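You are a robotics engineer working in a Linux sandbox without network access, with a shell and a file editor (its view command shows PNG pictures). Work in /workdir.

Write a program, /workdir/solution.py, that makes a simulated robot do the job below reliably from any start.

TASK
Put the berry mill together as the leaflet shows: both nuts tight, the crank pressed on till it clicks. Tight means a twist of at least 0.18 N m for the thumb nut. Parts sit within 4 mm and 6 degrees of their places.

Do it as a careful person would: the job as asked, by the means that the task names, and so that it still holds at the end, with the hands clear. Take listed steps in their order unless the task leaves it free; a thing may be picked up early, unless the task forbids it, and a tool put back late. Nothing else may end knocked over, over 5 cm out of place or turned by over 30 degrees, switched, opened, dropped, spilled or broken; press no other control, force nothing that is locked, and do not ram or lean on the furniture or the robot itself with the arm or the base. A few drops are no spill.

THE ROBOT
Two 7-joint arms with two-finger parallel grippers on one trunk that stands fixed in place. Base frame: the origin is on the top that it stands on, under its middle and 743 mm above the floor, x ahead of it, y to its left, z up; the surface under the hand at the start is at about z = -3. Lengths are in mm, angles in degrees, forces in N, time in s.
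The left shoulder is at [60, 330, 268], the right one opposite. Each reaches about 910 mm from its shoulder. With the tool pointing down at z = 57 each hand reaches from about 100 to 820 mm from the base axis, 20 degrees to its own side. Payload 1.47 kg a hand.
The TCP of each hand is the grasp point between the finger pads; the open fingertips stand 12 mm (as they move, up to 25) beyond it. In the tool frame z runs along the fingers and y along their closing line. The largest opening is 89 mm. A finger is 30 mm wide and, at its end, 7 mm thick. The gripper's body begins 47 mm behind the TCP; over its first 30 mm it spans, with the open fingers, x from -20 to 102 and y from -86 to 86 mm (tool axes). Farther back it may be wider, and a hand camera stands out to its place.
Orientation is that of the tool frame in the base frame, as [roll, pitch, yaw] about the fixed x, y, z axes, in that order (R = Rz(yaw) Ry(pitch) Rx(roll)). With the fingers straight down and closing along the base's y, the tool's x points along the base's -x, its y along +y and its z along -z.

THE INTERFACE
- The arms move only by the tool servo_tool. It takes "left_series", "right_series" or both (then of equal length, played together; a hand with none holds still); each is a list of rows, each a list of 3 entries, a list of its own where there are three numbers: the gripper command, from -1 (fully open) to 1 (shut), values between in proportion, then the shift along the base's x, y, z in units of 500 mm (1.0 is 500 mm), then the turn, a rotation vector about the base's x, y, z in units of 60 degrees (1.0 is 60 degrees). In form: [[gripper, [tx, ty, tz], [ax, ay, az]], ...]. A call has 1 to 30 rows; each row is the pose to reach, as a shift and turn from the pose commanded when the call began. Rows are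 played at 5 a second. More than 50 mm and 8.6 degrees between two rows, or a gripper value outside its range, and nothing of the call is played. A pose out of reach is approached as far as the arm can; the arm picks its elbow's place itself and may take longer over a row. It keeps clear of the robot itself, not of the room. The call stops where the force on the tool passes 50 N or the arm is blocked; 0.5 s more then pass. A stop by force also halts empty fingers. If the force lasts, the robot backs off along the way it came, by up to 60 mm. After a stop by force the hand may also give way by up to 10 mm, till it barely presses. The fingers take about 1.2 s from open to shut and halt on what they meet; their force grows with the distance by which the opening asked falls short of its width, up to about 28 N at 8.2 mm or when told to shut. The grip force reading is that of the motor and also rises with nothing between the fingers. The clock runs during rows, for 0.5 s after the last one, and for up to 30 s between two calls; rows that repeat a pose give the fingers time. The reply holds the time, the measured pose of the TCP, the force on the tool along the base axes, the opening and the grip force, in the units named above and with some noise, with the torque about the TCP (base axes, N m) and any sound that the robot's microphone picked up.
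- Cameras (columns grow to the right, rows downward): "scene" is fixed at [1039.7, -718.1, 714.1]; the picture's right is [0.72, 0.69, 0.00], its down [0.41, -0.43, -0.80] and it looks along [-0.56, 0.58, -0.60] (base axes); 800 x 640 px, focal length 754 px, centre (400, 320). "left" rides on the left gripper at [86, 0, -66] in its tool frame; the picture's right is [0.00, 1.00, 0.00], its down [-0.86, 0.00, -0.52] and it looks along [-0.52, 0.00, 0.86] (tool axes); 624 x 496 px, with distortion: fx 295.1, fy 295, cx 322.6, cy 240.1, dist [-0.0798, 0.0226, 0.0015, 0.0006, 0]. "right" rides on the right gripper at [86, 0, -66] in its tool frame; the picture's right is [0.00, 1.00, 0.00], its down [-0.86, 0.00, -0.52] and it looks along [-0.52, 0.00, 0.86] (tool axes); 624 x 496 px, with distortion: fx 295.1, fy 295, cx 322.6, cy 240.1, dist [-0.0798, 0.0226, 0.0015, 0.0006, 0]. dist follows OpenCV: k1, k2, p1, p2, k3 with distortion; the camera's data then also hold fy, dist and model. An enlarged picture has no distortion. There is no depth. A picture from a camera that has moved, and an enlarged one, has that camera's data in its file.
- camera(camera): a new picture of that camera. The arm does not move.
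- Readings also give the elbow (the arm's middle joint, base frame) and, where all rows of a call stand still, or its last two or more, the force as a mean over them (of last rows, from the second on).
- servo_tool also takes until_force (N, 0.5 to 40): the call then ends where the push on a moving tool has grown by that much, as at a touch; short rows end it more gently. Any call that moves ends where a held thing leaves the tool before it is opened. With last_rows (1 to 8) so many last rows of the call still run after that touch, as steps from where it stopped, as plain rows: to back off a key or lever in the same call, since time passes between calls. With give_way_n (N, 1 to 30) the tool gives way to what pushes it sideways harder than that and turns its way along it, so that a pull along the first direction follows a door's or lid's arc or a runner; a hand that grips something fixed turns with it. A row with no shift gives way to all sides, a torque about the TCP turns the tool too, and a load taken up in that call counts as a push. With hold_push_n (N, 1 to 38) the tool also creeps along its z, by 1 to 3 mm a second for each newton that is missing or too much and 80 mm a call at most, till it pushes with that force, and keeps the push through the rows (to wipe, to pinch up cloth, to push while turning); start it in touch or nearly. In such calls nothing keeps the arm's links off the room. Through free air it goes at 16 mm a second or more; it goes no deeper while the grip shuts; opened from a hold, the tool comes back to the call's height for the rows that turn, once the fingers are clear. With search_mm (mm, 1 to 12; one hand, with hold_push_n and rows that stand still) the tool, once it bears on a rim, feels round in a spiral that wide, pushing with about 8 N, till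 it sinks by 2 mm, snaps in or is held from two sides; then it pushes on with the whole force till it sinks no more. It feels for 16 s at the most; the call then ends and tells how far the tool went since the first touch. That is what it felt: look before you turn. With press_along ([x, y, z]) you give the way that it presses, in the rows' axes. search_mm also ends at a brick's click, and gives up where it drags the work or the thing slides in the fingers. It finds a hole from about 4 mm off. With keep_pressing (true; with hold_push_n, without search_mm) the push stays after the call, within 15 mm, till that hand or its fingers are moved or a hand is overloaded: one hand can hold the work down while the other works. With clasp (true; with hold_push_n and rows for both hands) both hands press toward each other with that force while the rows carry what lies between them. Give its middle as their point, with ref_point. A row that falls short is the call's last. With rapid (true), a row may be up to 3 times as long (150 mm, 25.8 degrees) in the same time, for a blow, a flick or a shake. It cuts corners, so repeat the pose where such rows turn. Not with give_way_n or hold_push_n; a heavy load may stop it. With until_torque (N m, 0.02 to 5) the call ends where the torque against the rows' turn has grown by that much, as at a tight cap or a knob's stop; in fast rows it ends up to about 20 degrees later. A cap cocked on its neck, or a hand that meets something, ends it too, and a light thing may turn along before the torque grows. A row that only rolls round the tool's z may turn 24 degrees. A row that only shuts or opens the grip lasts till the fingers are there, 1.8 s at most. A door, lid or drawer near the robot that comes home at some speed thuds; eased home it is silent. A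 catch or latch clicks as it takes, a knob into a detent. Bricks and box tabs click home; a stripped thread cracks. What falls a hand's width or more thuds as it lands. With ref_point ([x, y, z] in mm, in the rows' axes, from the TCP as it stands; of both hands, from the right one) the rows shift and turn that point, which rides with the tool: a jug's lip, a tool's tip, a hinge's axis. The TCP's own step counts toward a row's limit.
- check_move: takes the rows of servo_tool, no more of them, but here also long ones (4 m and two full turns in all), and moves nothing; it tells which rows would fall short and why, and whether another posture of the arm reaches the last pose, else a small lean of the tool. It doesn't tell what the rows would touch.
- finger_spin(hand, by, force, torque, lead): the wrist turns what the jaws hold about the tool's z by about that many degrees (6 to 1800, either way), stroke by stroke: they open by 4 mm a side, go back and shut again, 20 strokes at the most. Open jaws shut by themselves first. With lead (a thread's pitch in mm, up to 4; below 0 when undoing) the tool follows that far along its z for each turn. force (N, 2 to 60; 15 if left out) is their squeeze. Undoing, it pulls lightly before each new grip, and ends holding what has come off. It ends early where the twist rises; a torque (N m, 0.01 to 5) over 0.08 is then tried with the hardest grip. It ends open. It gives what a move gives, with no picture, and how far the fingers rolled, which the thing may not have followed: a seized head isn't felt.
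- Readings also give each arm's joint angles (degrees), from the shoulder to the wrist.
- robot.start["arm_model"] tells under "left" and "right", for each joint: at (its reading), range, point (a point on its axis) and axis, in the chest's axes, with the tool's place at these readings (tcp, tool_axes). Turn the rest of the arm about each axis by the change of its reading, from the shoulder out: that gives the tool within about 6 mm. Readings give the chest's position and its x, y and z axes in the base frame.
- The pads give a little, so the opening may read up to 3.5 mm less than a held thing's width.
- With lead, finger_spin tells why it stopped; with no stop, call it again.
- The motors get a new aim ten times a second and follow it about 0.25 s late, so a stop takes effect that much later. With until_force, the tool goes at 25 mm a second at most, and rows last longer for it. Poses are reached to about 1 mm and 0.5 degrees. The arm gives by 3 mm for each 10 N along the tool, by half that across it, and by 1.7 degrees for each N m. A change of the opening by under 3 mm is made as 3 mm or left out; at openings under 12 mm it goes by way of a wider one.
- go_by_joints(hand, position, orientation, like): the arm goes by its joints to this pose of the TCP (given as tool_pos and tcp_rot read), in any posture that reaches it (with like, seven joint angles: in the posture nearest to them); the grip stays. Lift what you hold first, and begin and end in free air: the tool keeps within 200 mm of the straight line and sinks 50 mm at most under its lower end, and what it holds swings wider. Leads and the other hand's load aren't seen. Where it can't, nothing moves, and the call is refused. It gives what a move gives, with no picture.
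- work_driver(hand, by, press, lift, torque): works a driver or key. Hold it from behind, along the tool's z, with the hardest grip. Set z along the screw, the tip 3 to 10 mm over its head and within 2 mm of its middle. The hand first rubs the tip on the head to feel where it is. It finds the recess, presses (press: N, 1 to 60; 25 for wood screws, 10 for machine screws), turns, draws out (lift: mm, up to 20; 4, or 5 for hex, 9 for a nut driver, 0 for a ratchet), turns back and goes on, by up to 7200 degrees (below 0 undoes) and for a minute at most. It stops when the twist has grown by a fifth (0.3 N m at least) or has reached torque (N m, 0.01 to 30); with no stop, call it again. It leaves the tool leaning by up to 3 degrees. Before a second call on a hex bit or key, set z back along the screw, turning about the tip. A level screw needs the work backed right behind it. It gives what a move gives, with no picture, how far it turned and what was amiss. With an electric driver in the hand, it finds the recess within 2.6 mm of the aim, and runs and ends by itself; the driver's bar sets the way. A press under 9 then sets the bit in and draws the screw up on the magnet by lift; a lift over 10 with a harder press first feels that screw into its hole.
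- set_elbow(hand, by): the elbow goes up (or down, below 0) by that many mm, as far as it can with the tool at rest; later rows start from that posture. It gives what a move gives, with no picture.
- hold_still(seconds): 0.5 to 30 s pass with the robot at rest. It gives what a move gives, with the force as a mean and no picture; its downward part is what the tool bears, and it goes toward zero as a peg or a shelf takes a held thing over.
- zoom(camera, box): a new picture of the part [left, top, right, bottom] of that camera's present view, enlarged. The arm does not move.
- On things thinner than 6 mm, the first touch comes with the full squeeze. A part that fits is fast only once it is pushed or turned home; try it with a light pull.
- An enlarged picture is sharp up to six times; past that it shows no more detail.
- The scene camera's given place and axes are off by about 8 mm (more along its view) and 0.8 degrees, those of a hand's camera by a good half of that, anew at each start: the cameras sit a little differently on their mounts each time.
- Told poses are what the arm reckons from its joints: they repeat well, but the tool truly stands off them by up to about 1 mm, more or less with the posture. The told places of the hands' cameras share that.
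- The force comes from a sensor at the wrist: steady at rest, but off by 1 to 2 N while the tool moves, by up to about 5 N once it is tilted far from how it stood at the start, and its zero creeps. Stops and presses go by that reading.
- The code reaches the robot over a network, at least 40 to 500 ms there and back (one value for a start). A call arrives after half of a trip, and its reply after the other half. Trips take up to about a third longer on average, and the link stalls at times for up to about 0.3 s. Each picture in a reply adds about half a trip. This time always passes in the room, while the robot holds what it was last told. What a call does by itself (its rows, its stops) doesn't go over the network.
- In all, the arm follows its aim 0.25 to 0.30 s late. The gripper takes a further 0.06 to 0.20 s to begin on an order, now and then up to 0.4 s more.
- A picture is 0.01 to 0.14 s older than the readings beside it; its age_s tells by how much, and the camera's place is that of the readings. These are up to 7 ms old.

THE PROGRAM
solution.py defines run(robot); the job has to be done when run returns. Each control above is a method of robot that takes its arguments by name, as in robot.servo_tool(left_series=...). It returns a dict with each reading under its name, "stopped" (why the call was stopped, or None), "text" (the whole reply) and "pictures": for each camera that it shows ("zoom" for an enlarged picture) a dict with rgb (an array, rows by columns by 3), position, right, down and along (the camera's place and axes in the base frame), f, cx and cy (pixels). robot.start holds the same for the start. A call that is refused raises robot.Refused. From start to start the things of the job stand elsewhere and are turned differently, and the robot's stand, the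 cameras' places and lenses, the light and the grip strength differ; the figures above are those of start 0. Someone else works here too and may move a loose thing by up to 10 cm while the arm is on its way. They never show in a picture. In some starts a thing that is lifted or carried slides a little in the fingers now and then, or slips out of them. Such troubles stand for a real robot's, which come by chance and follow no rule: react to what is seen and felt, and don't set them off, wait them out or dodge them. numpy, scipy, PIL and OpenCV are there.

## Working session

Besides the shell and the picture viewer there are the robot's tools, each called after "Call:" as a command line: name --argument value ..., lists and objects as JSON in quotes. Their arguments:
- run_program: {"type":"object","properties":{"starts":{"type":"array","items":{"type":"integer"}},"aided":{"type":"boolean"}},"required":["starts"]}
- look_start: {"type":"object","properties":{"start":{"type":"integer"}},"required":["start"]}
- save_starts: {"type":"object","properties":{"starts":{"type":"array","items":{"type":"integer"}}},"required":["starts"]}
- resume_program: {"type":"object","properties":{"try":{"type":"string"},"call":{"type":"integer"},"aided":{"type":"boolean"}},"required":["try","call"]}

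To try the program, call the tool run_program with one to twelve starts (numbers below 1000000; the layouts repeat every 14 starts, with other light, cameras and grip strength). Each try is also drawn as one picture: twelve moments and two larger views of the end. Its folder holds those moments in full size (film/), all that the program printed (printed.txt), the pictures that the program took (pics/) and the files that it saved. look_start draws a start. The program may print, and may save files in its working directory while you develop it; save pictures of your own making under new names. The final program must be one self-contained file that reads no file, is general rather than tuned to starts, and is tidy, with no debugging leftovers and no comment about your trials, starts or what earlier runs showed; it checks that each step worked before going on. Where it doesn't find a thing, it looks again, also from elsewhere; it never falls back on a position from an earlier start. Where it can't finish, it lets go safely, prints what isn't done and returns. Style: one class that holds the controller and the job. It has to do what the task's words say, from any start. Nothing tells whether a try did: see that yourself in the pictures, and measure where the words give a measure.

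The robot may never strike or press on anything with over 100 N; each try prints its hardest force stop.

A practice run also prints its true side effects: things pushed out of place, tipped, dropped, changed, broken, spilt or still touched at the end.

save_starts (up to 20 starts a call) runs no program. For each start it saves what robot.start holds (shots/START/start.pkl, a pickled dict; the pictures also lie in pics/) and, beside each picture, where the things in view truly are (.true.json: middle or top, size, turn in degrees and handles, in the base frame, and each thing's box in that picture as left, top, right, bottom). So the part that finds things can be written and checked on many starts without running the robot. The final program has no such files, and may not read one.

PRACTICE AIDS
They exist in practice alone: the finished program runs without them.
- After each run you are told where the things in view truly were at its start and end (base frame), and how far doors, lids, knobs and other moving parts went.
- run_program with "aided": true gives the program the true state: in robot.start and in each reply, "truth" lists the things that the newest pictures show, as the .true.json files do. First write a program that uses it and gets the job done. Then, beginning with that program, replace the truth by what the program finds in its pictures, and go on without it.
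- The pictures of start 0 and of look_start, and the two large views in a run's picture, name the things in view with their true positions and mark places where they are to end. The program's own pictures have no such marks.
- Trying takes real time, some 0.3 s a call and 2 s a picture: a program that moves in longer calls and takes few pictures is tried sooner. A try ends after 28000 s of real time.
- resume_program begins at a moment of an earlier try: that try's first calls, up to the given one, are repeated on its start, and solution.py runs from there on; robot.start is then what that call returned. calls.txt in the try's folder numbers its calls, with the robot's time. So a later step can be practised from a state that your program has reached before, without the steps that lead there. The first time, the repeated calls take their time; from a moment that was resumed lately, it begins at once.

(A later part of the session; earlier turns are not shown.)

```bash
cd /workdir && cat src/d_arm.py src/g_motion.py
```

```text
# -------------------------------------------------------------------- arms

SIDE = {"left": -1.0, "right": 1.0}
LINKS = np.array([(0, 0, 0), (0, 0, 0), (0, 0, 293), (52.5, 0, 0), (-77.5, 0, 342.5), (0, 0, 0), (-76, 0, 97)])
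TOOL_LENGTH = 149.8
WRIST, FULL_STRETCH = 247.0, 722.0  # the wrist lies so far behind the TCP, and at most so far from the shoulder
LOWEST = np.array([-167.0, -108, -167, 30, -167, -86, -167])
HIGHEST = np.array([167.0, 110, 167, 174, 167, 168, 167])
JOINT_WEIGHTS = np.array([1.0, 1.0, 0.7, 0.7, 0.4, 0.4, 0.2])
WIDEST = 89.0
CAMERA_MOUNT = pose((86, 0, -66), np.array([[0, -0.8552, -0.5183], [1, 0, 0], [0, -0.5183, 0.8552]]))
# The right arm's links as capsules (link, one end, other end, radius); the left is its mirror image.
CAPSULES = [
    (0, (0, -15, 0), (0, 80, 0), 53), (1, (0, 85, 0), (0, 75, 125), 49), (1, (0, 60, 130), (0, 0, 135), 51),
    (1, (0, 0, 170), (0, 0, 210), 48), (2, (15, 5, -50), (52, 15, 0), 49), (2, (52, -25, 0), (52, -62, 0), 47),
    (3, (-20, -65, 20), (-77, -65, 85), 44), (3, (-77, -30, 88), (-77, 0, 90), 45),
    (3, (-77, 0, 125), (-77, 0, 200), 44), (4, (0, -30, -110), (0, -60, -75), 36),
    (4, (0, -60, -40), (0, -58, 0), 39), (5, (0, -20, 0), (0, 15, 0), 45), (5, (-40, 0, 10), (-76, 0, 0), 45),
    (5, (-76, 0, 30), (-76, 0, 55), 43)]


def beads(a, b, radius, spacing=35):
    """Balls (x, y, z, radius) strung from a to b."""
    count = int(np.ceil(np.linalg.norm(np.subtract(a, b)) / spacing)) + 1
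    return np.c_[np.linspace(a, b, count), np.full(count, radius)]


ARM_BALLS = np.vstack([beads(a, b, radius) for _, a, b, radius in CAPSULES])
ARM_LINKS = np.concatenate([[link] * len(beads(a, b, radius)) for link, a, b, radius in CAPSULES])


def other(hand):
    return HANDS[1 - HANDS.index(hand)]


def shoulder(hand):
    return np.array([60.0, -330.0 * SIDE[hand], 268.0])


def column(hand):
    return beads(shoulder(hand) * (1, 1, 0.15), shoulder(hand) * (1, 1, 0.85), 53)


def fingertip(width):
    """How far the fingertips stand beyond the TCP at an opening."""
    return np.sqrt(56.0 ** 2 - (width / 2 - 7.5) ** 2) - 30.0


def hand_balls(width):
    """The gripper at an opening, as balls in the tool frame."""
    tip, pad = fingertip(width), width / 2
    knuckle = [np.interp(width, (0, 44, WIDEST), values) for values in ((44, 64, 77), (-43, -51, -68))]
    half = [(x, pad + 3.5, tip - 3.5, 3.5) for x in (-12.5, -4, 4, 12.5)]
    half += [(x, pad + 7, tip - back, 7) for x in (-9, 9) for back in (15, 27, 39)]
    half += [(x, pad + 12, tip - 46, 9) for x in (-6, 6)]
    half += [(0, pad + 24, tip - 57, 9), (0, *knuckle, 9)]
    half += [(x, y, -60, 14) for x in (-12, 12) for y in (12, 38)]
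    half += [(0, 23, -92, 31), (0, 16, -130, 38), (0, 44, -169, 13), (-44, 6, -94, 17), (-44, 6, -112, 17)]
    centre = [(0, 0, -166, 41), (94, 0, -84, 21), (72, 0, -100, 9), (55, 0, -112, 9)]
    return np.vstack([half, np.array(half) * (1, -1, 1, 1), centre])


def link_frames(hand, joints):
    """Rotations (n, 7, 3, 3) and origins (n, 7, 3) of the links for n postures."""
    angles = np.radians(np.atleast_2d(joints))
    rotations, origins = np.empty((len(angles), 7, 3, 3)), np.empty((len(angles), 7, 3))
    rotation, origin = np.tile(np.eye(3), (len(angles), 1, 1)), shoulder(hand)
    for i in range(7):
        origin = origin + rotation @ LINKS[i]
        a, b, angle = (2, 0, angles[:, i]) if i % 2 else (0, 1, angles[:, i] * SIDE[hand])
        cos, sin = np.cos(angle)[:, None], np.sin(angle)[:, None]
        rotation[:, :, a], rotation[:, :, b] = (cos * rotation[:, :, a] + sin * rotation[:, :, b],
                                                cos * rotation[:, :, b] - sin * rotation[:, :, a])
        rotations[:, i], origins[:, i] = rotation, origin
    return rotations, origins


def tool_of(rotations, origins):
    tools = np.tile(np.eye(4), (len(origins), 1, 1))
    tools[:, :3, :3] = rotations[:, 6] * (-1, -1, 1)
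    tools[:, :3, 3] = origins[:, 6] + TOOL_LENGTH * rotations[:, 6, :, 2]
    return tools


def forward(hand, joints):
    return tool_of(*link_frames(hand, joints))


def arm_centres(hand, rotations, origins):
    local = ARM_BALLS[:, :3] * (1, SIDE[hand], 1)
    return np.einsum("nbij,bj->nbi", rotations[:, ARM_LINKS], local) + origins[:, ARM_LINKS]


def carried(tools, balls):
    """Centres (n, balls, 3) of tool-frame balls at n tool poses."""
    return balls[:, :3] @ tools[:, :3, :3].transpose(0, 2, 1) + tools[:, None, :3, 3]


def lowest(tools, balls):
    return (carried(tools, balls)[..., 2] - balls[:, 3]).min(1)


def solve_joints(hand, tools, joints, rounds=25, wrap_wrist=False):
    """Damped least squares from the given postures to the tool poses; returns postures and success."""
    joints = np.array(joints, float)
    done, active = np.zeros(len(joints), bool), np.arange(len(joints))
    for _ in range(rounds):
        rotations, origins = link_frames(hand, joints[active])
        now, goal = tool_of(rotations, origins), tools[active]
        spin = Rotation.from_matrix(goal[:, :3, :3] @ now[:, :3, :3].transpose(0, 2, 1)).as_rotvec()
        error = np.c_[goal[:, :3, 3] - now[:, :3, 3], 250 * spin]
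        there = np.linalg.norm(error, axis=1) < 0.3
        done[active[there]] = True
        if there.all():
            break
        axes = np.stack([rotations[:, i, :, 1] if i % 2 else rotations[:, i, :, 2] * SIDE[hand]
                         for i in range(7)], 1)
        rates = np.concatenate([np.cross(axes, now[:, None, :3, 3] - origins), 250 * axes], 2)[~there]
        active, error = active[~there], error[~there]
        normal = rates.transpose(0, 2, 1) @ rates + 60 * np.eye(6)
        step = np.degrees(rates @ np.linalg.solve(normal, error[..., None]))[..., 0]
        ahead = joints[active] + step / np.maximum(1, np.abs(step).max(1, keepdims=True) / 25)
        if wrap_wrist:
            ahead[:, 6] = wrap(ahead[:, 6])
        joints[active] = np.clip(ahead, LOWEST, HIGHEST)
    return joints, done


def seed_postures(hand, tools, swivels):
    """Rough elbow-up postures (tools x swivels, 7) to start the solver from."""
    wrist = tools[:, :3, 3] - WRIST * tools[:, :3, 2] - shoulder(hand)
    heading = np.degrees(np.arctan2(wrist[:, 1], wrist[:, 0])) * SIDE[hand]
    out = np.maximum(np.hypot(wrist[:, 0], wrist[:, 1]) - 70, 60)
    span = np.clip(np.hypot(out, wrist[:, 2]), 200, 640)
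    elbow = np.degrees(np.arccos((span ** 2 - 297.7 ** 2 - 351.2 ** 2) / (2 * 297.7 * 351.2))) + 22.9
    lift = np.degrees(np.arctan2(out, wrist[:, 2])
                      - np.arccos((297.7 ** 2 + span ** 2 - 351.2 ** 2) / (2 * 297.7 * span))) - 10.2
    seeds = np.zeros((len(tools), len(swivels), 7))
    seeds[..., 0], seeds[..., 2] = heading[:, None] + swivels, -np.asarray(swivels)
    seeds[..., 1], seeds[..., 3] = lift[:, None], elbow[:, None]
    seeds = seeds.reshape(-1, 7)
    rest = (link_frames(hand, seeds)[0][:, 3].transpose(0, 2, 1)
            @ (np.repeat(tools[:, :3, :3], len(swivels), 0) * (-1, -1, 1)))
    seeds[:, 4] = np.degrees(np.arctan2(rest[:, 1, 2], rest[:, 0, 2])) * SIDE[hand]
    seeds[:, 5] = np.degrees(np.arccos(np.clip(rest[:, 2, 2], -1, 1)))
    seeds[:, 6] = np.degrees(np.arctan2(rest[:, 2, 1], -rest[:, 2, 0])) * SIDE[hand]
    folded = np.abs(seeds[:, 4]) > 120
    seeds[folded, 4:] = wrap(seeds[folded, 4:] * (1, -1, 1) + (180, 0, 180))
    return np.clip(seeds, LOWEST, HIGHEST)


def legs(hand, start, goal):
    """Postures that cut a joint move into pieces in which the tool keeps near a straight line."""
    if np.abs(goal - start).max() < 0.5:
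        return []
    places = forward(hand, np.linspace(start, goal, 9))[:, :3, 3]
    if (np.linalg.norm(places - np.linspace(places[0], places[-1], 9), axis=1).max() < 110
            and places[:, 2].min() > min(places[0, 2], places[-1, 2]) - 25):
        return [goal]
    return legs(hand, start, (start + goal) / 2) + legs(hand, (start + goal) / 2, goal)


def escapes(hand, postures, count, random):
    """Postures in which the tool stands somewhere above or ahead of where it does in the given ones."""
    seeds = np.repeat(postures, count, axis=0)
    if not count:
        return seeds
    tools = forward(hand, seeds)
    tools[:, :3, 3] += random.uniform((-40, -120, 0), (220, 120, 260), (len(seeds), 3)) * random.random((len(seeds), 1))
    found, solved = solve_joints(hand, tools, seeds)
    return found[solved]


def shortest_path(nodes, links, free):
    """The shortest way from the first posture to the second, or None. Those two are linked to all the others,
    and each other to so many of its nearest; free(postures) tells where the arm may be."""
    lengths = np.linalg.norm((nodes[:, None] - nodes) * JOINT_WEIGHTS, axis=2)
    linked = lengths.argsort(1).argsort(1) <= links
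    linked[:2] = True
    a, b = np.nonzero(np.triu(linked | linked.T, 1))
    for parts in 2 ** np.arange(1, 9):
        shares = np.arange(1, parts, 2)[:, None] / parts
        coarse = np.flatnonzero(np.abs((nodes[a] - nodes[b]) * JOINT_WEIGHTS).sum(1) > 2 * parts)
        good = np.ones(len(a), bool)
        for some in np.array_split(coarse, len(coarse) * parts // 2000 + 1) if len(coarse) else ():
            tests = nodes[a[some], None] * shares + nodes[b[some], None] * (1 - shares)
            good[some] = free(tests.reshape(-1, 7)).reshape(len(some), -1).all(1)
        a, b = a[good], b[good]
    graph = np.zeros_like(lengths)
    graph[a, b] = lengths[a, b] + 6
    before, path = csgraph.dijkstra(graph, directed=False, indices=0, return_predecessors=True)[1], [1]
    while path[-1] > 0:
        path.append(before[path[-1]])
    return nodes[path[::-1]] if path[-1] == 0 else None


def awkwardness(joints):
    """A cost that grows near joint ends and singular postures and with a swivelled elbow."""
    to_end = np.minimum(joints - LOWEST, HIGHEST - joints)
    near_end = np.clip(1 - to_end / (15, 15, 15, 15, 15, 15, 25), 0, 1) ** 2
    straight_wrist = np.clip(1 - np.abs(joints[..., 5]) / 25, 0, 1)
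    return (2 * near_end.sum(-1) + 2 * straight_wrist + (joints[..., 2] / 110) ** 2
            + (joints[..., 4] / 110) ** 2 + (joints[..., 5] < 0))


def fixtures(table):
    """The table top, the arms' foot plates and the pole between the arms, as bodies."""
    solids = [box((-3000, 3000), (-3000, 3000), (table - 200, table), TABLE)]
    feet = [solid for y in (-330, 330) for solid in (
        box((-7, 127), (y - 67, y + 67), (table, 4), ROBOT), rod(2, (60, y), 65, 0, 16, ROBOT, 12),
        box((-45, 60), (y - 32, y + 32), (15, 75), ROBOT))]
    stand = [rod(2, (0, 0), 50, table, 48, ROBOT, 12), rod(2, (0, 0), 36, 48, 75, ROBOT, 12),
             box((-112, 52), (-29, 29), (72, 92), ROBOT)]
    pole = build([rod(2, (0, 0), 28, -10, 620, ROBOT, 8), box((-70, 70), (-80, 80), (600, 760), ROBOT)])
    return [(build(group), np.eye(4)) for group in (solids, feet[:3], feet[3:], stand)] + [
        (pole, shift(z=90) @ turn(Y, -13.7))]


def facing_down(heading, tilt=0.0):
    """Tool rotation with the fingers down and the camera looking along the heading, tilted that way."""
    return turn(Z, heading) @ turn(Y, 180 - tilt)


def looking_at(target, distance, heading, dip):
    """The tool pose whose camera sees the target in its middle, `dip` degrees below level."""
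    tool = facing_down(heading, 58.8 - dip)
    camera = tool @ CAMERA_MOUNT
    return moved(tool, np.asarray(target, float) - distance * camera[:3, 2] - camera[:3, 3])


# -------------------------------------------------------------------- job

CAMERAS = (*HANDS, "scene")
SWIVELS = (0, 35, -35, 70, -70)
ARM_MARGIN = 12.0
HARDEST = 5.5  # the cost of a step beyond which the frame is better moved
NUT_TORQUE = 0.3  # N m, well over the 0.18 that counts as tight
OVERVIEWS = [(150, -170), (450, -330), (720, -150)]
FURTHER_OVERVIEWS = [(600, -560), (200, -580), (450, -30), (20, -120), (900, -200)]
SURE, FAIRLY_SURE, STILL_THERE = 0.55, 0.4, 0.3  # how well edges and colours have to suit a thing
SLIPS = [np.eye(4), turn(Y, 12), turn(Y, -12), shift(x=6), shift(x=-6), shift(z=6)]


def cheapest(ways):
    return sorted(ways, key=lambda way: way.cost)


def solid(things):
    return [(thing.shape, thing.place) for thing in things]


class MillBuilder:
    """Controls the two arms and puts the mill together. A step that fails raises RuntimeError."""

    def __init__(self, robot):
        self.robot, self.now = robot, dict(robot.start)
        self.opening = {hand: self.width(hand) for hand in HANDS}
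        self.aim = {hand: self.tool(hand) for hand in HANDS}
        self.load = {hand: None for hand in HANDS}
        self.rest, self.first_figure = {}, np.vstack([self.figure(hand) for hand in HANDS])
        self.things, self.room = [], []
        self.table, self.scale = 0.0, USUAL_SCALE
        self.frame = self.outline = self.leaflet = self.wall = None
        self.views, self.floor = [], 285.0
        self.mounts = {camera: np.eye(4) for camera in CAMERAS}
        self.tints = {camera: [] for camera in CAMERAS}
        self.way_out = {hand: [] for hand in HANDS}
        self.heard, self.keep_clear = [], []
        self.random = np.random.default_rng(0)

    # ---------------------------------------------------------- readings

    def call(self, control, **arguments):
        reply = getattr(self.robot, control)(**arguments)
        self.now.update(reply)
        self.heard += [line for line in reply["text"].splitlines() if line.startswith("heard")]
        for hand, thing in self.load.items():
            if thing:
                thing.place = self.tool(hand) @ thing.hold
                if "left the tool" in (reply.get("stopped") or ""):
                    self.aim[hand] = self.tool(hand)
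                    if self.width(hand) < 1:
                        self.miss(thing, "slipped out of the fingers")
                    raise RuntimeError(f"the {thing.kind.name} slid in the fingers")
        return reply

    def miss(self, thing, how):
        """Notes that a thing has to be looked for again, and breaks off the step."""
        self.load = {hand: None if load is thing else load for hand, load in self.load.items()}
        thing.place = moved(thing.place, (self.table - apply(thing.place, thing.shape.corners)[:, 2].min()) * Z)
        thing.lost = True
        raise RuntimeError(f"the {thing.kind.name} {how}")

    def tool(self, hand):
        rotation = Rotation.from_euler("xyz", self.now[hand + "_tcp_rot"], degrees=True)
        return pose(self.now[hand + "_tool_pos"], rotation.as_matrix())

    def joints(self, hand):
        return np.array(self.now[hand + "_joint angles"])

    def width(self, hand):
        return self.now[hand + "_grip_width"]

    def force(self, hand):
        return np.array(self.now[hand + "_force"])

    def unloaded(self, hand):
        """Where the tool would stand if nothing pushed it."""
        tool = self.tool(hand)
        return tool @ pose(-(self.force(hand) @ tool[:3, :3]) * (0.15, 0.15, 0.3))

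    # -------------------------------------------------- what is in the way

    def bodies(self, *without):
        """The room and the things in it, but for those named and those in the hands."""
        return self.room + solid(thing for thing in self.things if thing not in (*without, *self.load.values()))

    def scenery(self, *without):
        """What may hide something in a picture."""
        return self.room[1:] + solid(thing for thing in self.things if thing not in without and not thing.lost)

    def mill(self):
        """The frame and the parts that sit in it."""
        return [thing for thing in self.things if thing.seat is not None]

    def loose(self):
        return [thing for thing in self.things if thing.seat is None and thing.kind.seats]

    def gear(self, hand):
        """The gripper and what it holds, as balls in the tool frame."""
        balls, load = hand_balls(self.width(hand)), self.load[hand]
        if load:
            points = apply(load.hold, skin(load.shape))
            balls = np.vstack([balls, np.c_[points, np.full(len(points), 2.0)]])
        return balls

    def figure(self, hand, joints=None, loaded=True):
        """An arm with its column and gripper, as balls in the base frame."""
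        frames = link_frames(hand, self.joints(hand) if joints is None else joints)
        gear = self.gear(hand) if loaded else hand_balls(self.width(hand))
        tool = self.tool(hand)[None] if joints is None else tool_of(*frames)
        return np.vstack([column(hand), np.c_[arm_centres(hand, *frames)[0], ARM_BALLS[:, 3]],
                          np.c_[carried(tool, gear)[0], gear[:, 3]]])

    def arm_gaps(self, hand, joints, bodies, partner, gear=None):
        """For each posture, how much room the arm has to spare; with `gear`, the gripper too."""
        frames = link_frames(hand, joints)
        arm, radii = arm_centres(hand, *frames), ARM_BALLS[:, 3]
        balls = hand_balls(WIDEST) if gear is None else gear
        ends, own, fore = carried(tool_of(*frames), balls), column(hand), ARM_LINKS >= 3
        gaps = [body_gaps(arm[:, ARM_LINKS > 0], radii[ARM_LINKS > 0], bodies) - ARM_MARGIN,
                ball_gaps(arm, radii, partner[:, :3], partner[:, 3]) - ARM_MARGIN,
                ball_gaps(ends, balls[:, 3], partner[:, :3], partner[:, 3]) - ARM_MARGIN,
                ball_gaps(ends, balls[:, 3], own[:, :3], own[:, 3]),
                ball_gaps(arm[:, fore], radii[fore], own[:, :3], own[:, 3]) - ARM_MARGIN,
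                ball_gaps(ends, balls[:, 3], arm[:, ARM_LINKS < 4], radii[ARM_LINKS < 4]) - ARM_MARGIN,
                ball_gaps(arm[:, ARM_LINKS > 3], radii[ARM_LINKS > 3],
                          arm[:, ARM_LINKS < 2], radii[ARM_LINKS < 2]) - ARM_MARGIN]
        if gear is not None:
            gaps.append(body_gaps(ends, balls[:, 3], bodies))
        return np.min(gaps, axis=0)

    def postures(self, hand, chains, bodies, partner=None):
        """For chains of tool poses (n, steps, 4, 4): costs (inf where none fits) and the postures along them."""
        partner = self.figure(other(hand), self.rest.get(other(hand))) if partner is None else partner
        tools = np.repeat(chains, len(SWIVELS), axis=0)
        found, costs = np.zeros((*tools.shape[:2], 7)), np.zeros(len(tools))
        alive = np.arange(len(tools))
        joints = seed_postures(hand, chains[:, 0], SWIVELS) if len(tools) else None
        for step in range(tools.shape[1]):
            if len(alive):
                joints, solved = solve_joints(hand, tools[alive, step], joints, wrap_wrist=step == 0)
                alive, joints = alive[solved], joints[solved]
            if len(alive):
                gaps = self.arm_gaps(hand, joints, bodies, partner)
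                costs[alive] = np.maximum(costs[alive], awkwardness(joints) + 2 * np.clip(1 - gaps / 28, 0, 1))
                found[alive, step] = joints
                alive, joints = alive[gaps > 0], joints[gaps > 0]
        costs = np.where(np.isin(np.arange(len(tools)), alive), costs, np.inf).reshape(-1, len(SWIVELS))
        best = np.arange(len(chains)) * len(SWIVELS) + costs.argmin(1)
        return costs.min(1), found[best]

    # ------------------------------------------------------------ moving

    def rows(self, hand, poses, speed):
        """Servo rows that lead the tool through the poses at about `speed` mm a second."""
        start = last = self.aim[hand]
        command, rows = float(np.clip(1 - 2 * self.opening[hand] / WIDEST, -1, 1)), []
        for goal in poses:
            distance, angle = apart(last, goal)
            count = int(max(distance, angle * 6) / (speed / 5)) + 1
            for share in np.arange(1, count + 1) / count:
                step = gap(start, blend(last, goal, share))
                rows.append([command, (step[:3] / 500).tolist(), (step[3:] / 60).tolist()])
            last = goal
        return rows

    def glide(self, hand, *poses, speed=120.0, wait=1, **options):
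        """Moves the tool along straight lines; returns why it was stopped, if it was."""
        rows = self.rows(hand, poses, speed)
        while len(rows) + wait > 30:
            speed *= 1.2
            rows = self.rows(hand, poses, speed)
        stopped = self.call("servo_tool", **{hand + "_series": rows + rows[-1:] * wait}, **options)["stopped"]
        self.aim[hand] = self.unloaded(hand) if stopped or "hold_push_n" in options else poses[-1]
        return stopped

    def touch(self, hand, goal, speed=25.0, force=3.0):
        """Moves the tool toward the goal; tells whether it met something, twice in the same place."""
        last = None
        while self.glide(hand, goal, speed=speed if last is None else min(speed, 12), until_force=force):
            if last is not None and apart(last, self.aim[hand])[0] < 1.5:
                return True
            last = self.aim[hand]
        return False

    def set_grip(self, hand, opening):
        if abs(opening - self.opening[hand]) > 0.5:
            self.opening[hand] = float(np.clip(opening, 0, WIDEST))
            self.glide(hand, self.aim[hand], wait=3 + int(abs(self.width(hand) - opening) / 14))

    def route(self, hand, goal):
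        """Postures by which the arm gets to the goal posture through free air, or None."""
        start, bodies, gear = self.joints(hand), self.bodies(), self.gear(hand)
        partner = self.figure(other(hand))
        ends = np.array([start, goal])
        need = np.minimum(self.arm_gaps(hand, ends, bodies, partner, gear) - 2, 22)
        upright = forward(hand, ends)[:, 2, 2].max() + (0.2 if self.load[hand] else 1.0)
        floor = min(self.floor, lowest(forward(hand, ends), gear).min()) - 8

        def free(joints):
            aside = np.linalg.norm((joints[:, None] - ends) * JOINT_WEIGHTS, axis=2)
            wanted = np.minimum((need + 1.5 * aside).min(1), np.maximum(need.min(), 0) + 22).clip(None, 22)
            tools = forward(hand, joints)
            return ((self.arm_gaps(hand, joints, bodies, partner, gear) >= np.minimum(wanted, eager))
                    & (tools[:, 2, 2] <= upright) & (lowest(tools, gear) > floor))

        for count, spread, links, eager in ((0, 0, 0, 22), (50, 14, 0, 22), (120, 25, 5, 12), (300, 45, 8, 4)):
            between = start + self.random.uniform(-0.1, 1.1, (count, 1)).clip(0, 1) * (goal - start)
            between += self.random.normal(0, spread, (count, 7)) * (1, 0.7, 0.7, 0.7, 0.4, 0.5, 1)
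            between += self.random.uniform(0, 35, (count, 2)) @ [(0, -1, 0, 0, 0, 1, 0), (0, 0, 0, -1, 0, 1, 0)]
            between = np.vstack([between.clip(LOWEST, HIGHEST), escapes(hand, ends, count // 5, self.random)])
            path = shortest_path(np.vstack([ends, between[free(between)]]) if count else ends, links, free)
            if path is not None:
                return path if len(path) < 4 else shortest_path(np.vstack([ends, path[1:-1]]), len(path), free)
        return None

    def swing(self, hand, goal):
        """One joint move. Where the robot will not make it, the tool is led along the same way."""
        tool = forward(hand, goal)[0]
        angles = Rotation.from_matrix(tool[:3, :3]).as_euler("xyz", degrees=True)
        try:
            stopped = self.call("go_by_joints", hand=hand, position=tool[:3, 3].tolist(),
                                orientation=angles.tolist(), like=goal.tolist())["stopped"]
            self.aim[hand] = self.tool(hand)
        except self.robot.Refused:
            stopped = self.glide(hand, *forward(hand, np.linspace(self.joints(hand), goal, 7)[1:]), speed=180)
        if stopped:
            raise RuntimeError(f"the {hand} arm was stopped on its way")

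    def travel(self, hand, goal, needed=True):
        """Brings the arm to a posture through free air; tells whether there is a way, unless one is needed."""
        self.withdraw(hand)
        for _ in range(3):
            path = self.route(hand, goal)
            if path is None:
                break
            for posture in (end for start, stop in zip(path, path[1:]) for end in legs(hand, start, stop)):
                self.swing(hand, posture)
                if np.abs(self.joints(hand) - posture).max() > 12:
                    break
            else:
                return True
        there = max(apart(self.tool(hand), forward(hand, goal)[0])) < 5
        if needed and not there:
            raise RuntimeError(f"the {hand} arm finds no free way")
        return there

    def choose_rest(self, hand):
        """A folded posture in which the arm leaves the table to the other one."""
        folds = np.array([(heading, lift, 0, elbow, 0, 180 - elbow - lift, 0) for heading in range(-100, 91, 10)
                          for lift, elbow in ((-50, 150), (-50, 125), (-30, 100), (-20, 80), (-5, 60))], float)
        gaps = self.arm_gaps(hand, folds, self.bodies(), column(other(hand)), hand_balls(WIDEST))
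        inward, low = np.clip(folds[:, 0] / 60 + 0.6, 0, 1), np.maximum(620 - forward(hand, folds)[:, 2, 3], 0)
        worth = np.minimum(gaps, 22) - np.abs(folds[:, 0] + 70) / 30 + folds[:, 3] / 20 - inward * low / 30
        worth += np.minimum(-apply(inverse(self.wall), forward(hand, folds)[:, :3, 3])[:, 1], 220) / 15
        self.rest[hand] = folds[worth.argmax()]

    def parked(self, hand):
        return np.abs(self.joints(hand) - self.rest[hand]).max() < 8

    def make_way_for(self, hand):
        """Parks the other arm."""
        if not self.parked(other(hand)):
            self.travel(other(hand), self.rest[other(hand)])

    def withdraw(self, hand):
        """Leads the tool back into free air by the way that was noted when it went in."""
        poses, self.way_out[hand] = self.way_out[hand], self.way_out[hand][-1:]
        if poses:
            self.glide(hand, *poses, speed=80)
        self.way_out[hand] = []

    def begin(self, ways, alone=True):
        """Brings a hand to the start of the first of the ways that it can get to; returns that way."""
        barred = []
        for way in ways:
            if len(barred) < 5 and all(np.abs(way.joints[0] - each).max() > 25 for each in barred):
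                if alone:
                    self.make_way_for(way.hand)
                self.withdraw(way.hand)
                if not self.load[way.hand]:
                    self.set_grip(way.hand, way.opening)
                if self.travel(way.hand, way.joints[0], needed=False):
                    return way
                barred.append(way.joints[0])
        raise RuntimeError("no hand finds a free way to the work")
```

```bash
cd /workdir && cat src/e_see.py
```

```text
# ------------------------------------------------------------------ seeing

# The stuffs' colours against the table's, as log(R/G), log(B/G), log(brightness): middles, then spreads.
COLOURS = np.array([
    (0.00, 0.00, -0.05, 0.03, 0.035, 0.45), (0.82, -0.03, -0.80, 0.19, 0.25, 0.55),
    (0.34, -0.21, 0.00, 0.07, 0.11, 0.40), (0.31, -0.58, -0.15, 0.09, 0.25, 0.50),
    (0.09, 0.17, -0.85, 0.05, 0.08, 0.35), (0.125, 0.09, 0.35, 0.04, 0.08, 0.35),
    (-0.08, 0.46, -0.25, 0.09, 0.11, 0.45), (0.10, 0.13, 0.20, 0.05, 0.07, 0.60),
    (0.29, -0.05, -0.36, 0.055, 0.09, 0.30), (0.09, 0.17, -0.85, 0.05, 0.08, 0.45)], np.float32)
WIDE_REACHES = (16, 12, 8, 6, 4, 3, 2)


def make_view(camera, picture, mount, balls):
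    """An undistorted picture with its camera's pose, and the depth at which the robot's balls cover it."""
    told = pose(picture["position"], np.array([picture["right"], picture["down"], picture["along"]]).T)
    rgb = picture["rgb"].astype(np.float32)
    level = np.log(cv2.GaussianBlur(rgb, (0, 0), 1.0) + 6)
    view = Record(camera=camera, told=told, place=told @ mount, f=picture["f"], table=None,
                  centre=np.array([picture["cx"], picture["cy"]]) - 0.5, size=np.array(rgb.shape[1::-1]),
                  tint=np.dstack([level[..., 0] - level[..., 1], level[..., 2] - level[..., 1], level.mean(2)]),
                  smooth=cv2.GaussianBlur(np.sqrt(rgb) * 16, (0, 0), 0.8),
                  robot=np.full(rgb.shape[:2], 1e6, np.float32))
    centres = apply(inverse(view.place), balls[:, :3])
    for i in np.argsort(-centres[:, 2]):
        radius = balls[i, 3] + 0.015 * np.linalg.norm(centres[i])
        rim = centres[i] + circle(radius, sides=10) @ across(centres[i])[:2]
        if rim[:, 2].min() > 3:
            outline = np.clip(project(view, rim), -2e4, 2e4).astype(np.int32)
            cv2.fillConvexPoly(view.robot, outline, float(centres[i, 2] - balls[i, 3] / 2))
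    return view


def across(direction):
    """Three unit rows: two across the direction and one along it."""
    along = unit(np.asarray(direction, float))
    first = unit(np.cross(along, X if abs(along[0]) < 0.8 else Y))
    return np.array([first, np.cross(along, first), along])


def project(view, local):
    return local[..., :2] / np.maximum(local[..., 2:], 1e-3) * view.f + view.centre


def rays_to(view, spots):
    return np.c_[(spots - view.centre) / view.f, np.ones(len(spots))]


def pick(image, spots):
    """The image's values at the spots, (..., 2)."""
    flat = spots.reshape(-1, 2).astype(np.float32)
    rows = np.resize(flat, (len(flat) // 1000 + 1, 1000, 2))
    values = cv2.remap(image, rows, None, cv2.INTER_LINEAR, borderMode=cv2.BORDER_REPLICATE)
    return values.reshape(-1, *image.shape[2:])[:len(flat)].reshape(*spots.shape[:-1], *image.shape[2:])


def in_sight(view, local, border=2):
    """Which points, in the camera's frame, lie in the picture and are not behind the robot."""
    spots = project(view, local)
    within = ((spots > border) & (spots < view.size - 1 - border)).all(-1) & (local[..., 2] > 20)
    columns, rows = np.clip(np.round(spots), 0, view.size - 1).astype(int).T
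    return within & (view.robot[rows, columns] > local[..., 2])


def table_tint(view, table):
    """The greenest of the common colours where the view meets the table top, or None."""
    local = apply(inverse(view.place), plan_grid((400, 0, table), 75, 8.0))
    tint = pick(view.tint, project(view, local))[in_sight(view, local)]
    if len(tint) < 300:
        return None
    counts, reds, blues = np.histogram2d(tint[:, 0], tint[:, 1], 80, ((-0.5, 0.3), (-0.7, 0.1)))
    counts = ndimage.gaussian_filter(counts, 1.5)
    peaks = np.argwhere((counts == ndimage.maximum_filter(counts, 7)) & (counts > 0.2 * counts.max()))
    red, blue = min(peaks, key=lambda peak: 2 * peak[0] + peak[1])
    return np.median(tint[np.hypot(tint[:, 0] - reds[red], tint[:, 1] - blues[blue]) < 0.05], axis=0)


def likeness(view, spots, shade=0.0):
    """For each spot and stuff, how well the colour suits it: 1 for the stuff that it suits best."""
    tint = pick(view.tint, spots) - (view.table - shade * Z).astype(np.float32)
    misfit = (((tint[..., None, :] - COLOURS[:, :3]) / COLOURS[:, 3:]) ** 2).sum(-1)
    return np.exp((misfit.min(-1, keepdims=True) - misfit) / 5).astype(np.float32)


def plan_grid(middle, half, step):
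    """A level square of (2 half + 1)^2 points, x in the outer order."""
    line = np.arange(-half, half + 1) * step
    return np.stack(np.meshgrid(line, line, [0.0], indexing="ij"), -1).reshape(-1, 3) + middle


def plan_view(view, grid, bodies):
    """The picture laid onto a grid: likenesses (n, n, stuffs) and where neither robot nor bodies show."""
    side, local = int(np.sqrt(len(grid))), apply(inverse(view.place), grid)
    seen, origin = in_sight(view, local), view.place[:3, 3]
    colours = np.zeros((len(grid), len(COLOURS)), np.float32)
    colours[seen] = likeness(view, project(view, local[seen]))
    covered = np.zeros(len(grid), bool)
    covered[seen] = cast(bodies, origin, grid[seen] - origin)[3] >= 0
    seen = seen.reshape(side, side) & ~ndimage.binary_dilation(covered.reshape(side, side))
    return colours.reshape(side, side, -1) * seen[..., None], seen.astype(np.float32)


def table_outline(views, table):
    """The convex outline of the table top, as far as the views show it."""
    grid = plan_grid((350, 0, table), 110, 10.0)
    green = np.max([ndimage.binary_opening(plan_view(view, grid, ())[0][..., TABLE] > 0.9) for view in views], 0)
    patches = ndimage.label(ndimage.binary_opening(green, iterations=2))[0].ravel()
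    sizes = np.bincount(patches, patches > 0)
    return cv2.convexHull(grid[sizes[patches] > 0.2 * sizes.max(), :2].astype(np.float32))


def inside(outline, spot):
    """How far the spot lies inside the outline; below 0 outside."""
    return cv2.pointPolygonTest(outline, (float(spot[0]), float(spot[1])), True)


def likely_spots(views, shape, bodies, middle, reach):
    """Places where the views show a patch of the shape's main stuff amid the table, the best first."""
    step = max(shape.radius / 8, reach / 150)
    grid = plan_grid(middle, int(reach / step), step)
    total, weight, size = 0.0, 0.5, shape.radius / step
    for view in views:
        colours, seen = plan_view(view, grid, bodies)
        near, wide = (ndimage.gaussian_filter(seen, share * size) for share in (0.35, 1.1))
        patch = ndimage.gaussian_filter(colours[..., shape.stuff[0]], 0.35 * size)
        table = ndimage.gaussian_filter(colours[..., TABLE], 1.1 * size) / np.maximum(wide, 0.1)
        total, weight = total + patch * np.minimum(table * 2, 1), weight + near
    score = total / weight
    peaks = np.flatnonzero((score == ndimage.maximum_filter(score, int(size) + 2)) & (score > 0.06))
    return grid[peaks[np.argsort(-score.ravel()[peaks])]]


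def match(views, shape, places, slack, bodies):
    """Slides the shape, in each of the places, up to `slack` over the table; the best score and place."""
    step, half = shape.radius / 13, 22
    middle, spare = np.mean([apply(place, shape.middle) for place in places], axis=0), int(slack / step) + 1
    inner, side = plan_grid(middle, half, step), 2 * half + 1
    laid = [(view, *plan_view(view, plan_grid(middle, half + spare, step), bodies)) for view in views]
    worth = [seen[half:-half, half:-half].mean() * unit(view.place[:3, 3] - middle)[2] for view, _, seen in laid]
    laid = [laid[i] for i in np.argsort(worth)[::-1][:3]]
    main, best = shape.stuff[0], (0.0, places[0])
    for place in places:
        suits, asked = 0.0, 0.0
        for view, colours, seen in laid:
            origin = view.place[:3, 3]
            _, _, stuff, owner = (array.reshape(side, side, -1)[..., 0]
                                  for array in cast([(shape, place)], origin, inner - origin))
            body = owner >= 0
            ring = ndimage.binary_dilation(body, iterations=2) & ~body
            foreign = np.maximum(colours[..., main], 0.6 * (seen - colours[..., TABLE]))
            asked = asked + slide(foreign, ring) + 0.15 * body.sum() / len(laid)
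            for each in np.unique(stuff[body]):
                patch = (stuff == each) * (body.sum() / (stuff == each).sum()) ** 0.25
                suits, asked = suits + slide(colours[..., each], patch), asked + slide(seen, patch)
        score = suits / (asked + 1e-6) * 1.15
        if score.max() > best[0]:
            offset = (np.array(np.unravel_index(score.argmax(), score.shape)) - spare) * step
            best = float(score.max()), moved(place, (*offset, 0))
    return best


def slide(image, template):
    return cv2.matchTemplate(np.ascontiguousarray(image), template.astype(np.float32), cv2.TM_CCORR)


def resting(shape, down, yaw, spot, table):
    """The shape lying on the table with its side `down` below and its middle over the spot."""
    rotation = Rotation.align_vectors([-Z], [down])[0].as_matrix()
    place = turn(Z, yaw) @ pose(rotation=rotation)
    middle = apply(place, shape.middle)
    return moved(place, (spot[0] - middle[0], spot[1] - middle[1], table - apply(place, shape.corners)[:, 2].min()))


def search(views, kind, shape, down, level, spot, bodies):
    """The best score and place for such a thing near the spot, lying on its side `down` at the level."""
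    period = 360 / len(kind.twins) if abs(down[2]) == 1 else 360
    places = [resting(shape, down, yaw, spot, level) for yaw in np.arange(0, period, 20)]
    score, place = match(views, shape, places, shape.radius * 0.7, bodies)
    if score < 0.25:
        return score, place
    return match(views, shape, [spun(shape, place, yaw) for yaw in range(-12, 13, 4)], shape.radius * 0.2, bodies)


def spun(shape, place, yaw):
    """The place turned about the upright through the shape's middle."""
    pivot = pose(apply(place, shape.middle))
    return pivot @ turn(Z, yaw) @ inverse(pivot) @ place


def find_leaflet(views, table, bodies):
    """The leaflet, from the notch that it cuts into the table and from its printed pictures: score and place."""
    step, half, spare = 10.0, 115, 30
    low = [plan_view(view, plan_grid((350, 0, table), half, step), bodies) for view in views]
    green = np.max([colours[..., TABLE] for colours, _ in low], axis=0)
    ground = 2 * green - np.max([seen for _, seen in low], axis=0)
    prints = {}
    for height, view in itertools.product(PRINTED, views):
        local = apply(inverse(view.place), plan_grid((350, 0, table + height), half, step))
        red = ((pick(view.tint, project(view, local))[:, 0] - view.table[0]) * in_sight(view, local)).reshape(green.shape)
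        ink, paper = ndimage.uniform_filter(1.0 * (red > 0.21), 3), 1.0 * (abs(red - 0.13) < 0.07)
        prints.setdefault(height, []).append((ink, ndimage.uniform_filter(paper, 2)))
    cells, best = plan_grid((0, 0, 0), spare, step), (-np.inf, None)
    for yaw in range(0, 360, 3):
        x, y, _ = apply(turn(Z, -yaw), cells).T.reshape(3, 2 * spare + 1, -1)

        def mean(inner, outer, near, far):
            area = (abs(x) >= inner) & (abs(x) < outer) & (y > near) & (y < far)
            return slide(ground, area / area.sum())

        def at(image, *offset):
            return np.roll(image, -np.round(apply(turn(Z, yaw), (*offset, 0))[:2] / step).astype(int), (0, 1))

        score = mean(0, 220, -136, -100) - mean(0, 200, -92, 0) + mean(222, 270, -110, -50) / 2
        for height, columns in PRINTED.items():
            marks = np.max([ink * at(paper, 52, 0) * at(paper, -52, 0) for ink, paper in prints[height]], axis=0)
            marks = ndimage.maximum_filter(marks, 2)
            score += 0.6 * sum(at(marks, column, 141 * height / 265 - 96) for column in columns)[spare:-spare, spare:-spare]
        if score.max() > best[0]:
            offset = (np.array(np.unravel_index(score.argmax(), score.shape)) - (half - spare)) * step
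            best = float(score.max()), shift(350 + offset[0], offset[1], table) @ turn(Z, yaw)
    return best


def find_table_end(views, leaflet, bodies):
    """The pose of the table's edge behind the leaflet: x runs along it and y away from the table."""
    grid = plan_grid((0, -150, 0), 170, 5.0)
    laid = [plan_view(view, apply(leaflet, grid), bodies) for view in views]
    green = ndimage.binary_opening(np.max([colours[..., TABLE] > 0.9 for colours, _ in laid], axis=0), iterations=2)
    beyond = np.max([seen for _, seen in laid], axis=0).astype(bool) & ~green
    border = grid[(green & ndimage.binary_dilation(ndimage.binary_opening(beyond, iterations=2))).ravel()]

    def sharpness(yaw):
        counts = [np.histogram(line, 400, (-1200, 1200))[0] * 1.0 for line in apply(turn(Z, -yaw), border).T[:2]]
        return (ndimage.gaussian_filter1d(counts, 1.0) ** 2).sum() * (1 - (yaw / 25) ** 2)

    square = turn(Z, max(np.arange(-12, 12.1, 0.5), key=sharpness))
    depth = apply(inverse(square), grid)[:, 1].reshape(green.shape)
    end = max(range(90, 131, 5), key=lambda end: (green.astype(float) - beyond)[(depth > 60) & (depth < end)].sum())
    return leaflet @ square @ shift(y=end)


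def edge_points(view, shape, local, others, spacing=6.0):
    """Points of the shape (at `local` in the camera's frame) on edges that should show, and their pixel normals."""
    front = (shape.normals @ inverse(local)[:3, 3] > shape.levels)[shape.faces]
    ends = shape.corners[shape.edges[(front[:, 0] != front[:, 1]) | (front[:, 0] & ~shape.smooth)]]
    spans = np.diff(project(view, apply(local, ends)), axis=1)[:, 0]
    counts = np.minimum(np.linalg.norm(spans, axis=1) / spacing + 0.7, 60).astype(int)
    share = np.concatenate([(np.arange(count) + 0.5) / max(count, 1) for count in counts])[:, None]
    ends, normals = np.repeat(ends, counts, 0), np.repeat(unit(spans)[:, ::-1] * (1, -1), counts, 0)
    points = ends[:, 0] * (1 - share) + ends[:, 1] * share
    shown = in_sight(view, apply(local, points), 6)
    points, normals = points[shown], normals[shown]
    spots = project(view, apply(local, points))
    bodies = [(shape, local)] + [(other_shape, inverse(view.place) @ place) for other_shape, place in others]
    rays = rays_to(view, np.vstack([spots, spots + 1.5 * normals, spots - 1.5 * normals]))
    depth, facing, stuff, _ = (np.split(array, 3) for array in cast(bodies, np.zeros(3), rays))
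    step = (stuff[1] != stuff[2]) | ((facing[1] * facing[2]).sum(1) < 0.9) | (abs(depth[1] - depth[2]) > 6)
    shown = step & (depth[0] > apply(local, points)[:, 2] - 0.8)
    return points[shown], normals[shown]


def edge_offsets(view, spots, normals, reach):
    """How far along each normal the most telling edge of the picture lies; nan where there is none."""
    steps = np.arange(-reach - 1, reach + 1.01, 0.5)
    lines = spots[:, None] + normals[:, None] * steps[:, None]
    profile = sum(pick(view.smooth, lines + normals[:, None, ::-1] * (side, -side)) for side in (-2, 0, 2)) / 3
    change = profile[:, 2:] - profile[:, :-2]
    slope = np.linalg.norm(change - 0.6 * change.mean(2, keepdims=True), axis=2)
    before, here, after, steps = slope[:, :-2], slope[:, 1:-1], slope[:, 2:], steps[2:-2]
    worth = np.where((here > before) & (here >= after), np.sqrt(here) * np.exp(-(steps / reach) ** 2), 0)
    best = np.arange(len(spots)), worth.argmax(1)
    bend = np.minimum(before[best] - 2 * here[best] + after[best], -1e-6)
    return np.where(worth[best] > 0.9, steps[best[1]] + 0.25 * (before[best] - after[best]) / bend, np.nan)


def fit_edges(views, shape, model, spreads, others=(), reaches=(9, 6, 4, 3, 2)):
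    """Adjusts numbers, each expected within its spread, till the shape at model(numbers, view), a pose in the
    camera's frame, lies on the pictures' edges. Returns them and the share of its edges that were found."""
    spreads, numbers, support = np.asarray(spreads, float), np.zeros(len(spreads)), 0.0
    for reach in reaches:
        pairs, asked = [], 0
        for view in views:
            local = model(numbers * spreads, view)
            points, normals = edge_points(view, shape, local, others)
            spots = project(view, apply(local, points))
            offsets = edge_offsets(view, spots, normals, reach) if len(points) else np.zeros(0)
            found, asked = np.isfinite(offsets), asked + len(points)
            pairs.append((view, points[found], normals[found], ((spots * normals).sum(1) + offsets)[found]))

        def misses(trial):
            return np.concatenate([(project(view, apply(model(trial * spreads, view), points)) * normals).sum(1) - at
                                   for view, points, normals, at in pairs])

        miss = misses(numbers)
        if len(miss) < 8:
            return numbers * spreads, 0.0
        rates = np.column_stack([(misses(numbers + 0.01 * axis) - miss) / 0.01 for axis in np.eye(len(numbers))])
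        step = np.zeros(len(numbers))
        for _ in range(6):
            weights = min(1, 60 * len(views) / len(miss)) / (1 + ((miss + rates @ step) / (reach / 3)) ** 2)
            step = -np.linalg.solve((rates.T * weights) @ rates + np.eye(len(step)), (rates.T * weights) @ miss + numbers)
        numbers, support = numbers + step, np.sum(abs(miss + rates @ step) < 1.5) / asked
    return numbers * spreads, support


def refine(views, shape, place, spreads, others=(), reaches=(9, 6, 4, 3, 2), pivot=None):
    """The place put right by the edges, free within the spreads along and about the pivot's axes; also the support."""
    pivot = pose(apply(place, shape.middle)) if pivot is None else pivot

    def placed(numbers):
        return pivot @ nudge(numbers) @ inverse(pivot) @ place

    numbers, support = fit_edges(views, shape, lambda numbers, view: inverse(view.place) @ placed(numbers),
                                 spreads, others, reaches)
    return placed(numbers), support


def agreement(view, shape, place, others=()):
    """How well the view's colours suit the shape at the place, and the share of the shape that it shows."""
    origin = view.place[:3, 3]
    middle = apply(place, shape.middle)
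    rays = plan_grid((0, 0, 0), 20, shape.radius / 18) @ across(middle - origin) + middle - origin
    depth, _, stuff, owner = cast([(shape, place)], origin, rays)
    rays, depth, stuff = rays[owner == 0], depth[owner == 0], stuff[owner == 0]
    local = (rays * depth[:, None]) @ view.place[:3, :3]
    shown = in_sight(view, local) & (cast(others, origin, rays)[0] > depth)
    if not shown.any():
        return 0.0, 0.0
    spots = project(view, local[shown])
    suits = np.maximum(likeness(view, spots), 0.8 * likeness(view, spots, shade=0.8))
    return suits[np.arange(len(spots)), stuff[shown]].mean(), shown.mean()


def nearest_views(views, spot, bodies):
    """The two views that show the spot largest, those of the hands before the fixed camera's."""
    clear = [view for view in views if in_sight(view, apply(inverse(view.place), [spot]), 8)[0]
             and cast(bodies, view.place[:3, 3], (spot - view.place[:3, 3])[None])[0][0] > 1]
    return sorted(clear, key=lambda view: (view.camera not in HANDS, np.linalg.norm(spot - view.place[:3, 3])))[:2]


def settle(views, shape, place, others, spread=6.0):
    """Fits a thing that lies on the table to the views that show it best: its place and how well it suits."""
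    middle = apply(place, shape.middle)
    worth = np.array([agreement(view, shape, place, others)[1] * view.f / np.linalg.norm(middle - view.place[:3, 3])
                      * (1.0 if view.camera in HANDS else 0.2) for view in views])
    views = [views[i] for i in np.argsort(-worth)[:4] if worth[i] > 0.3 * worth.max()]
    if not views:
        return place, 0.0
    reaches = [reach for reach in WIDE_REACHES if reach <= max(worth.max() * spread * 1.5, 4)] + [2]
    place, support = refine(views, shape, place, (spread, spread, 0.3, 0.2, 0.2, spread), others, reaches)
    suits, shown = np.array([agreement(view, shape, place, others) for view in views]).T
    return place, support * (suits @ shown) / (shown.sum() + 0.01)


def fit_leaflet(views, guess, table, others):
    """The leaflet's place and scale, by its edges, and their support."""
    foot = moved(guess, (0, 0, table - guess[2, 3])) @ shift(y=-96)

    def placed(numbers):
        return foot @ shift(*numbers[:2]) @ turn(Z, numbers[2]) @ shift(y=96 * (1 + numbers[3]))

    def model(numbers, view):
        local = inverse(view.place) @ placed(numbers)
        return pose(local[:3, 3] / (1 + numbers[3]), local[:3, :3])

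    numbers, support = fit_edges(views, build(LEAFLET.solids[:1]), model, (10, 10, 3, 0.04), others, (12, 9, 6, 4, 3))
    return Record(place=placed(numbers), scale=1 + numbers[3], support=support)
```

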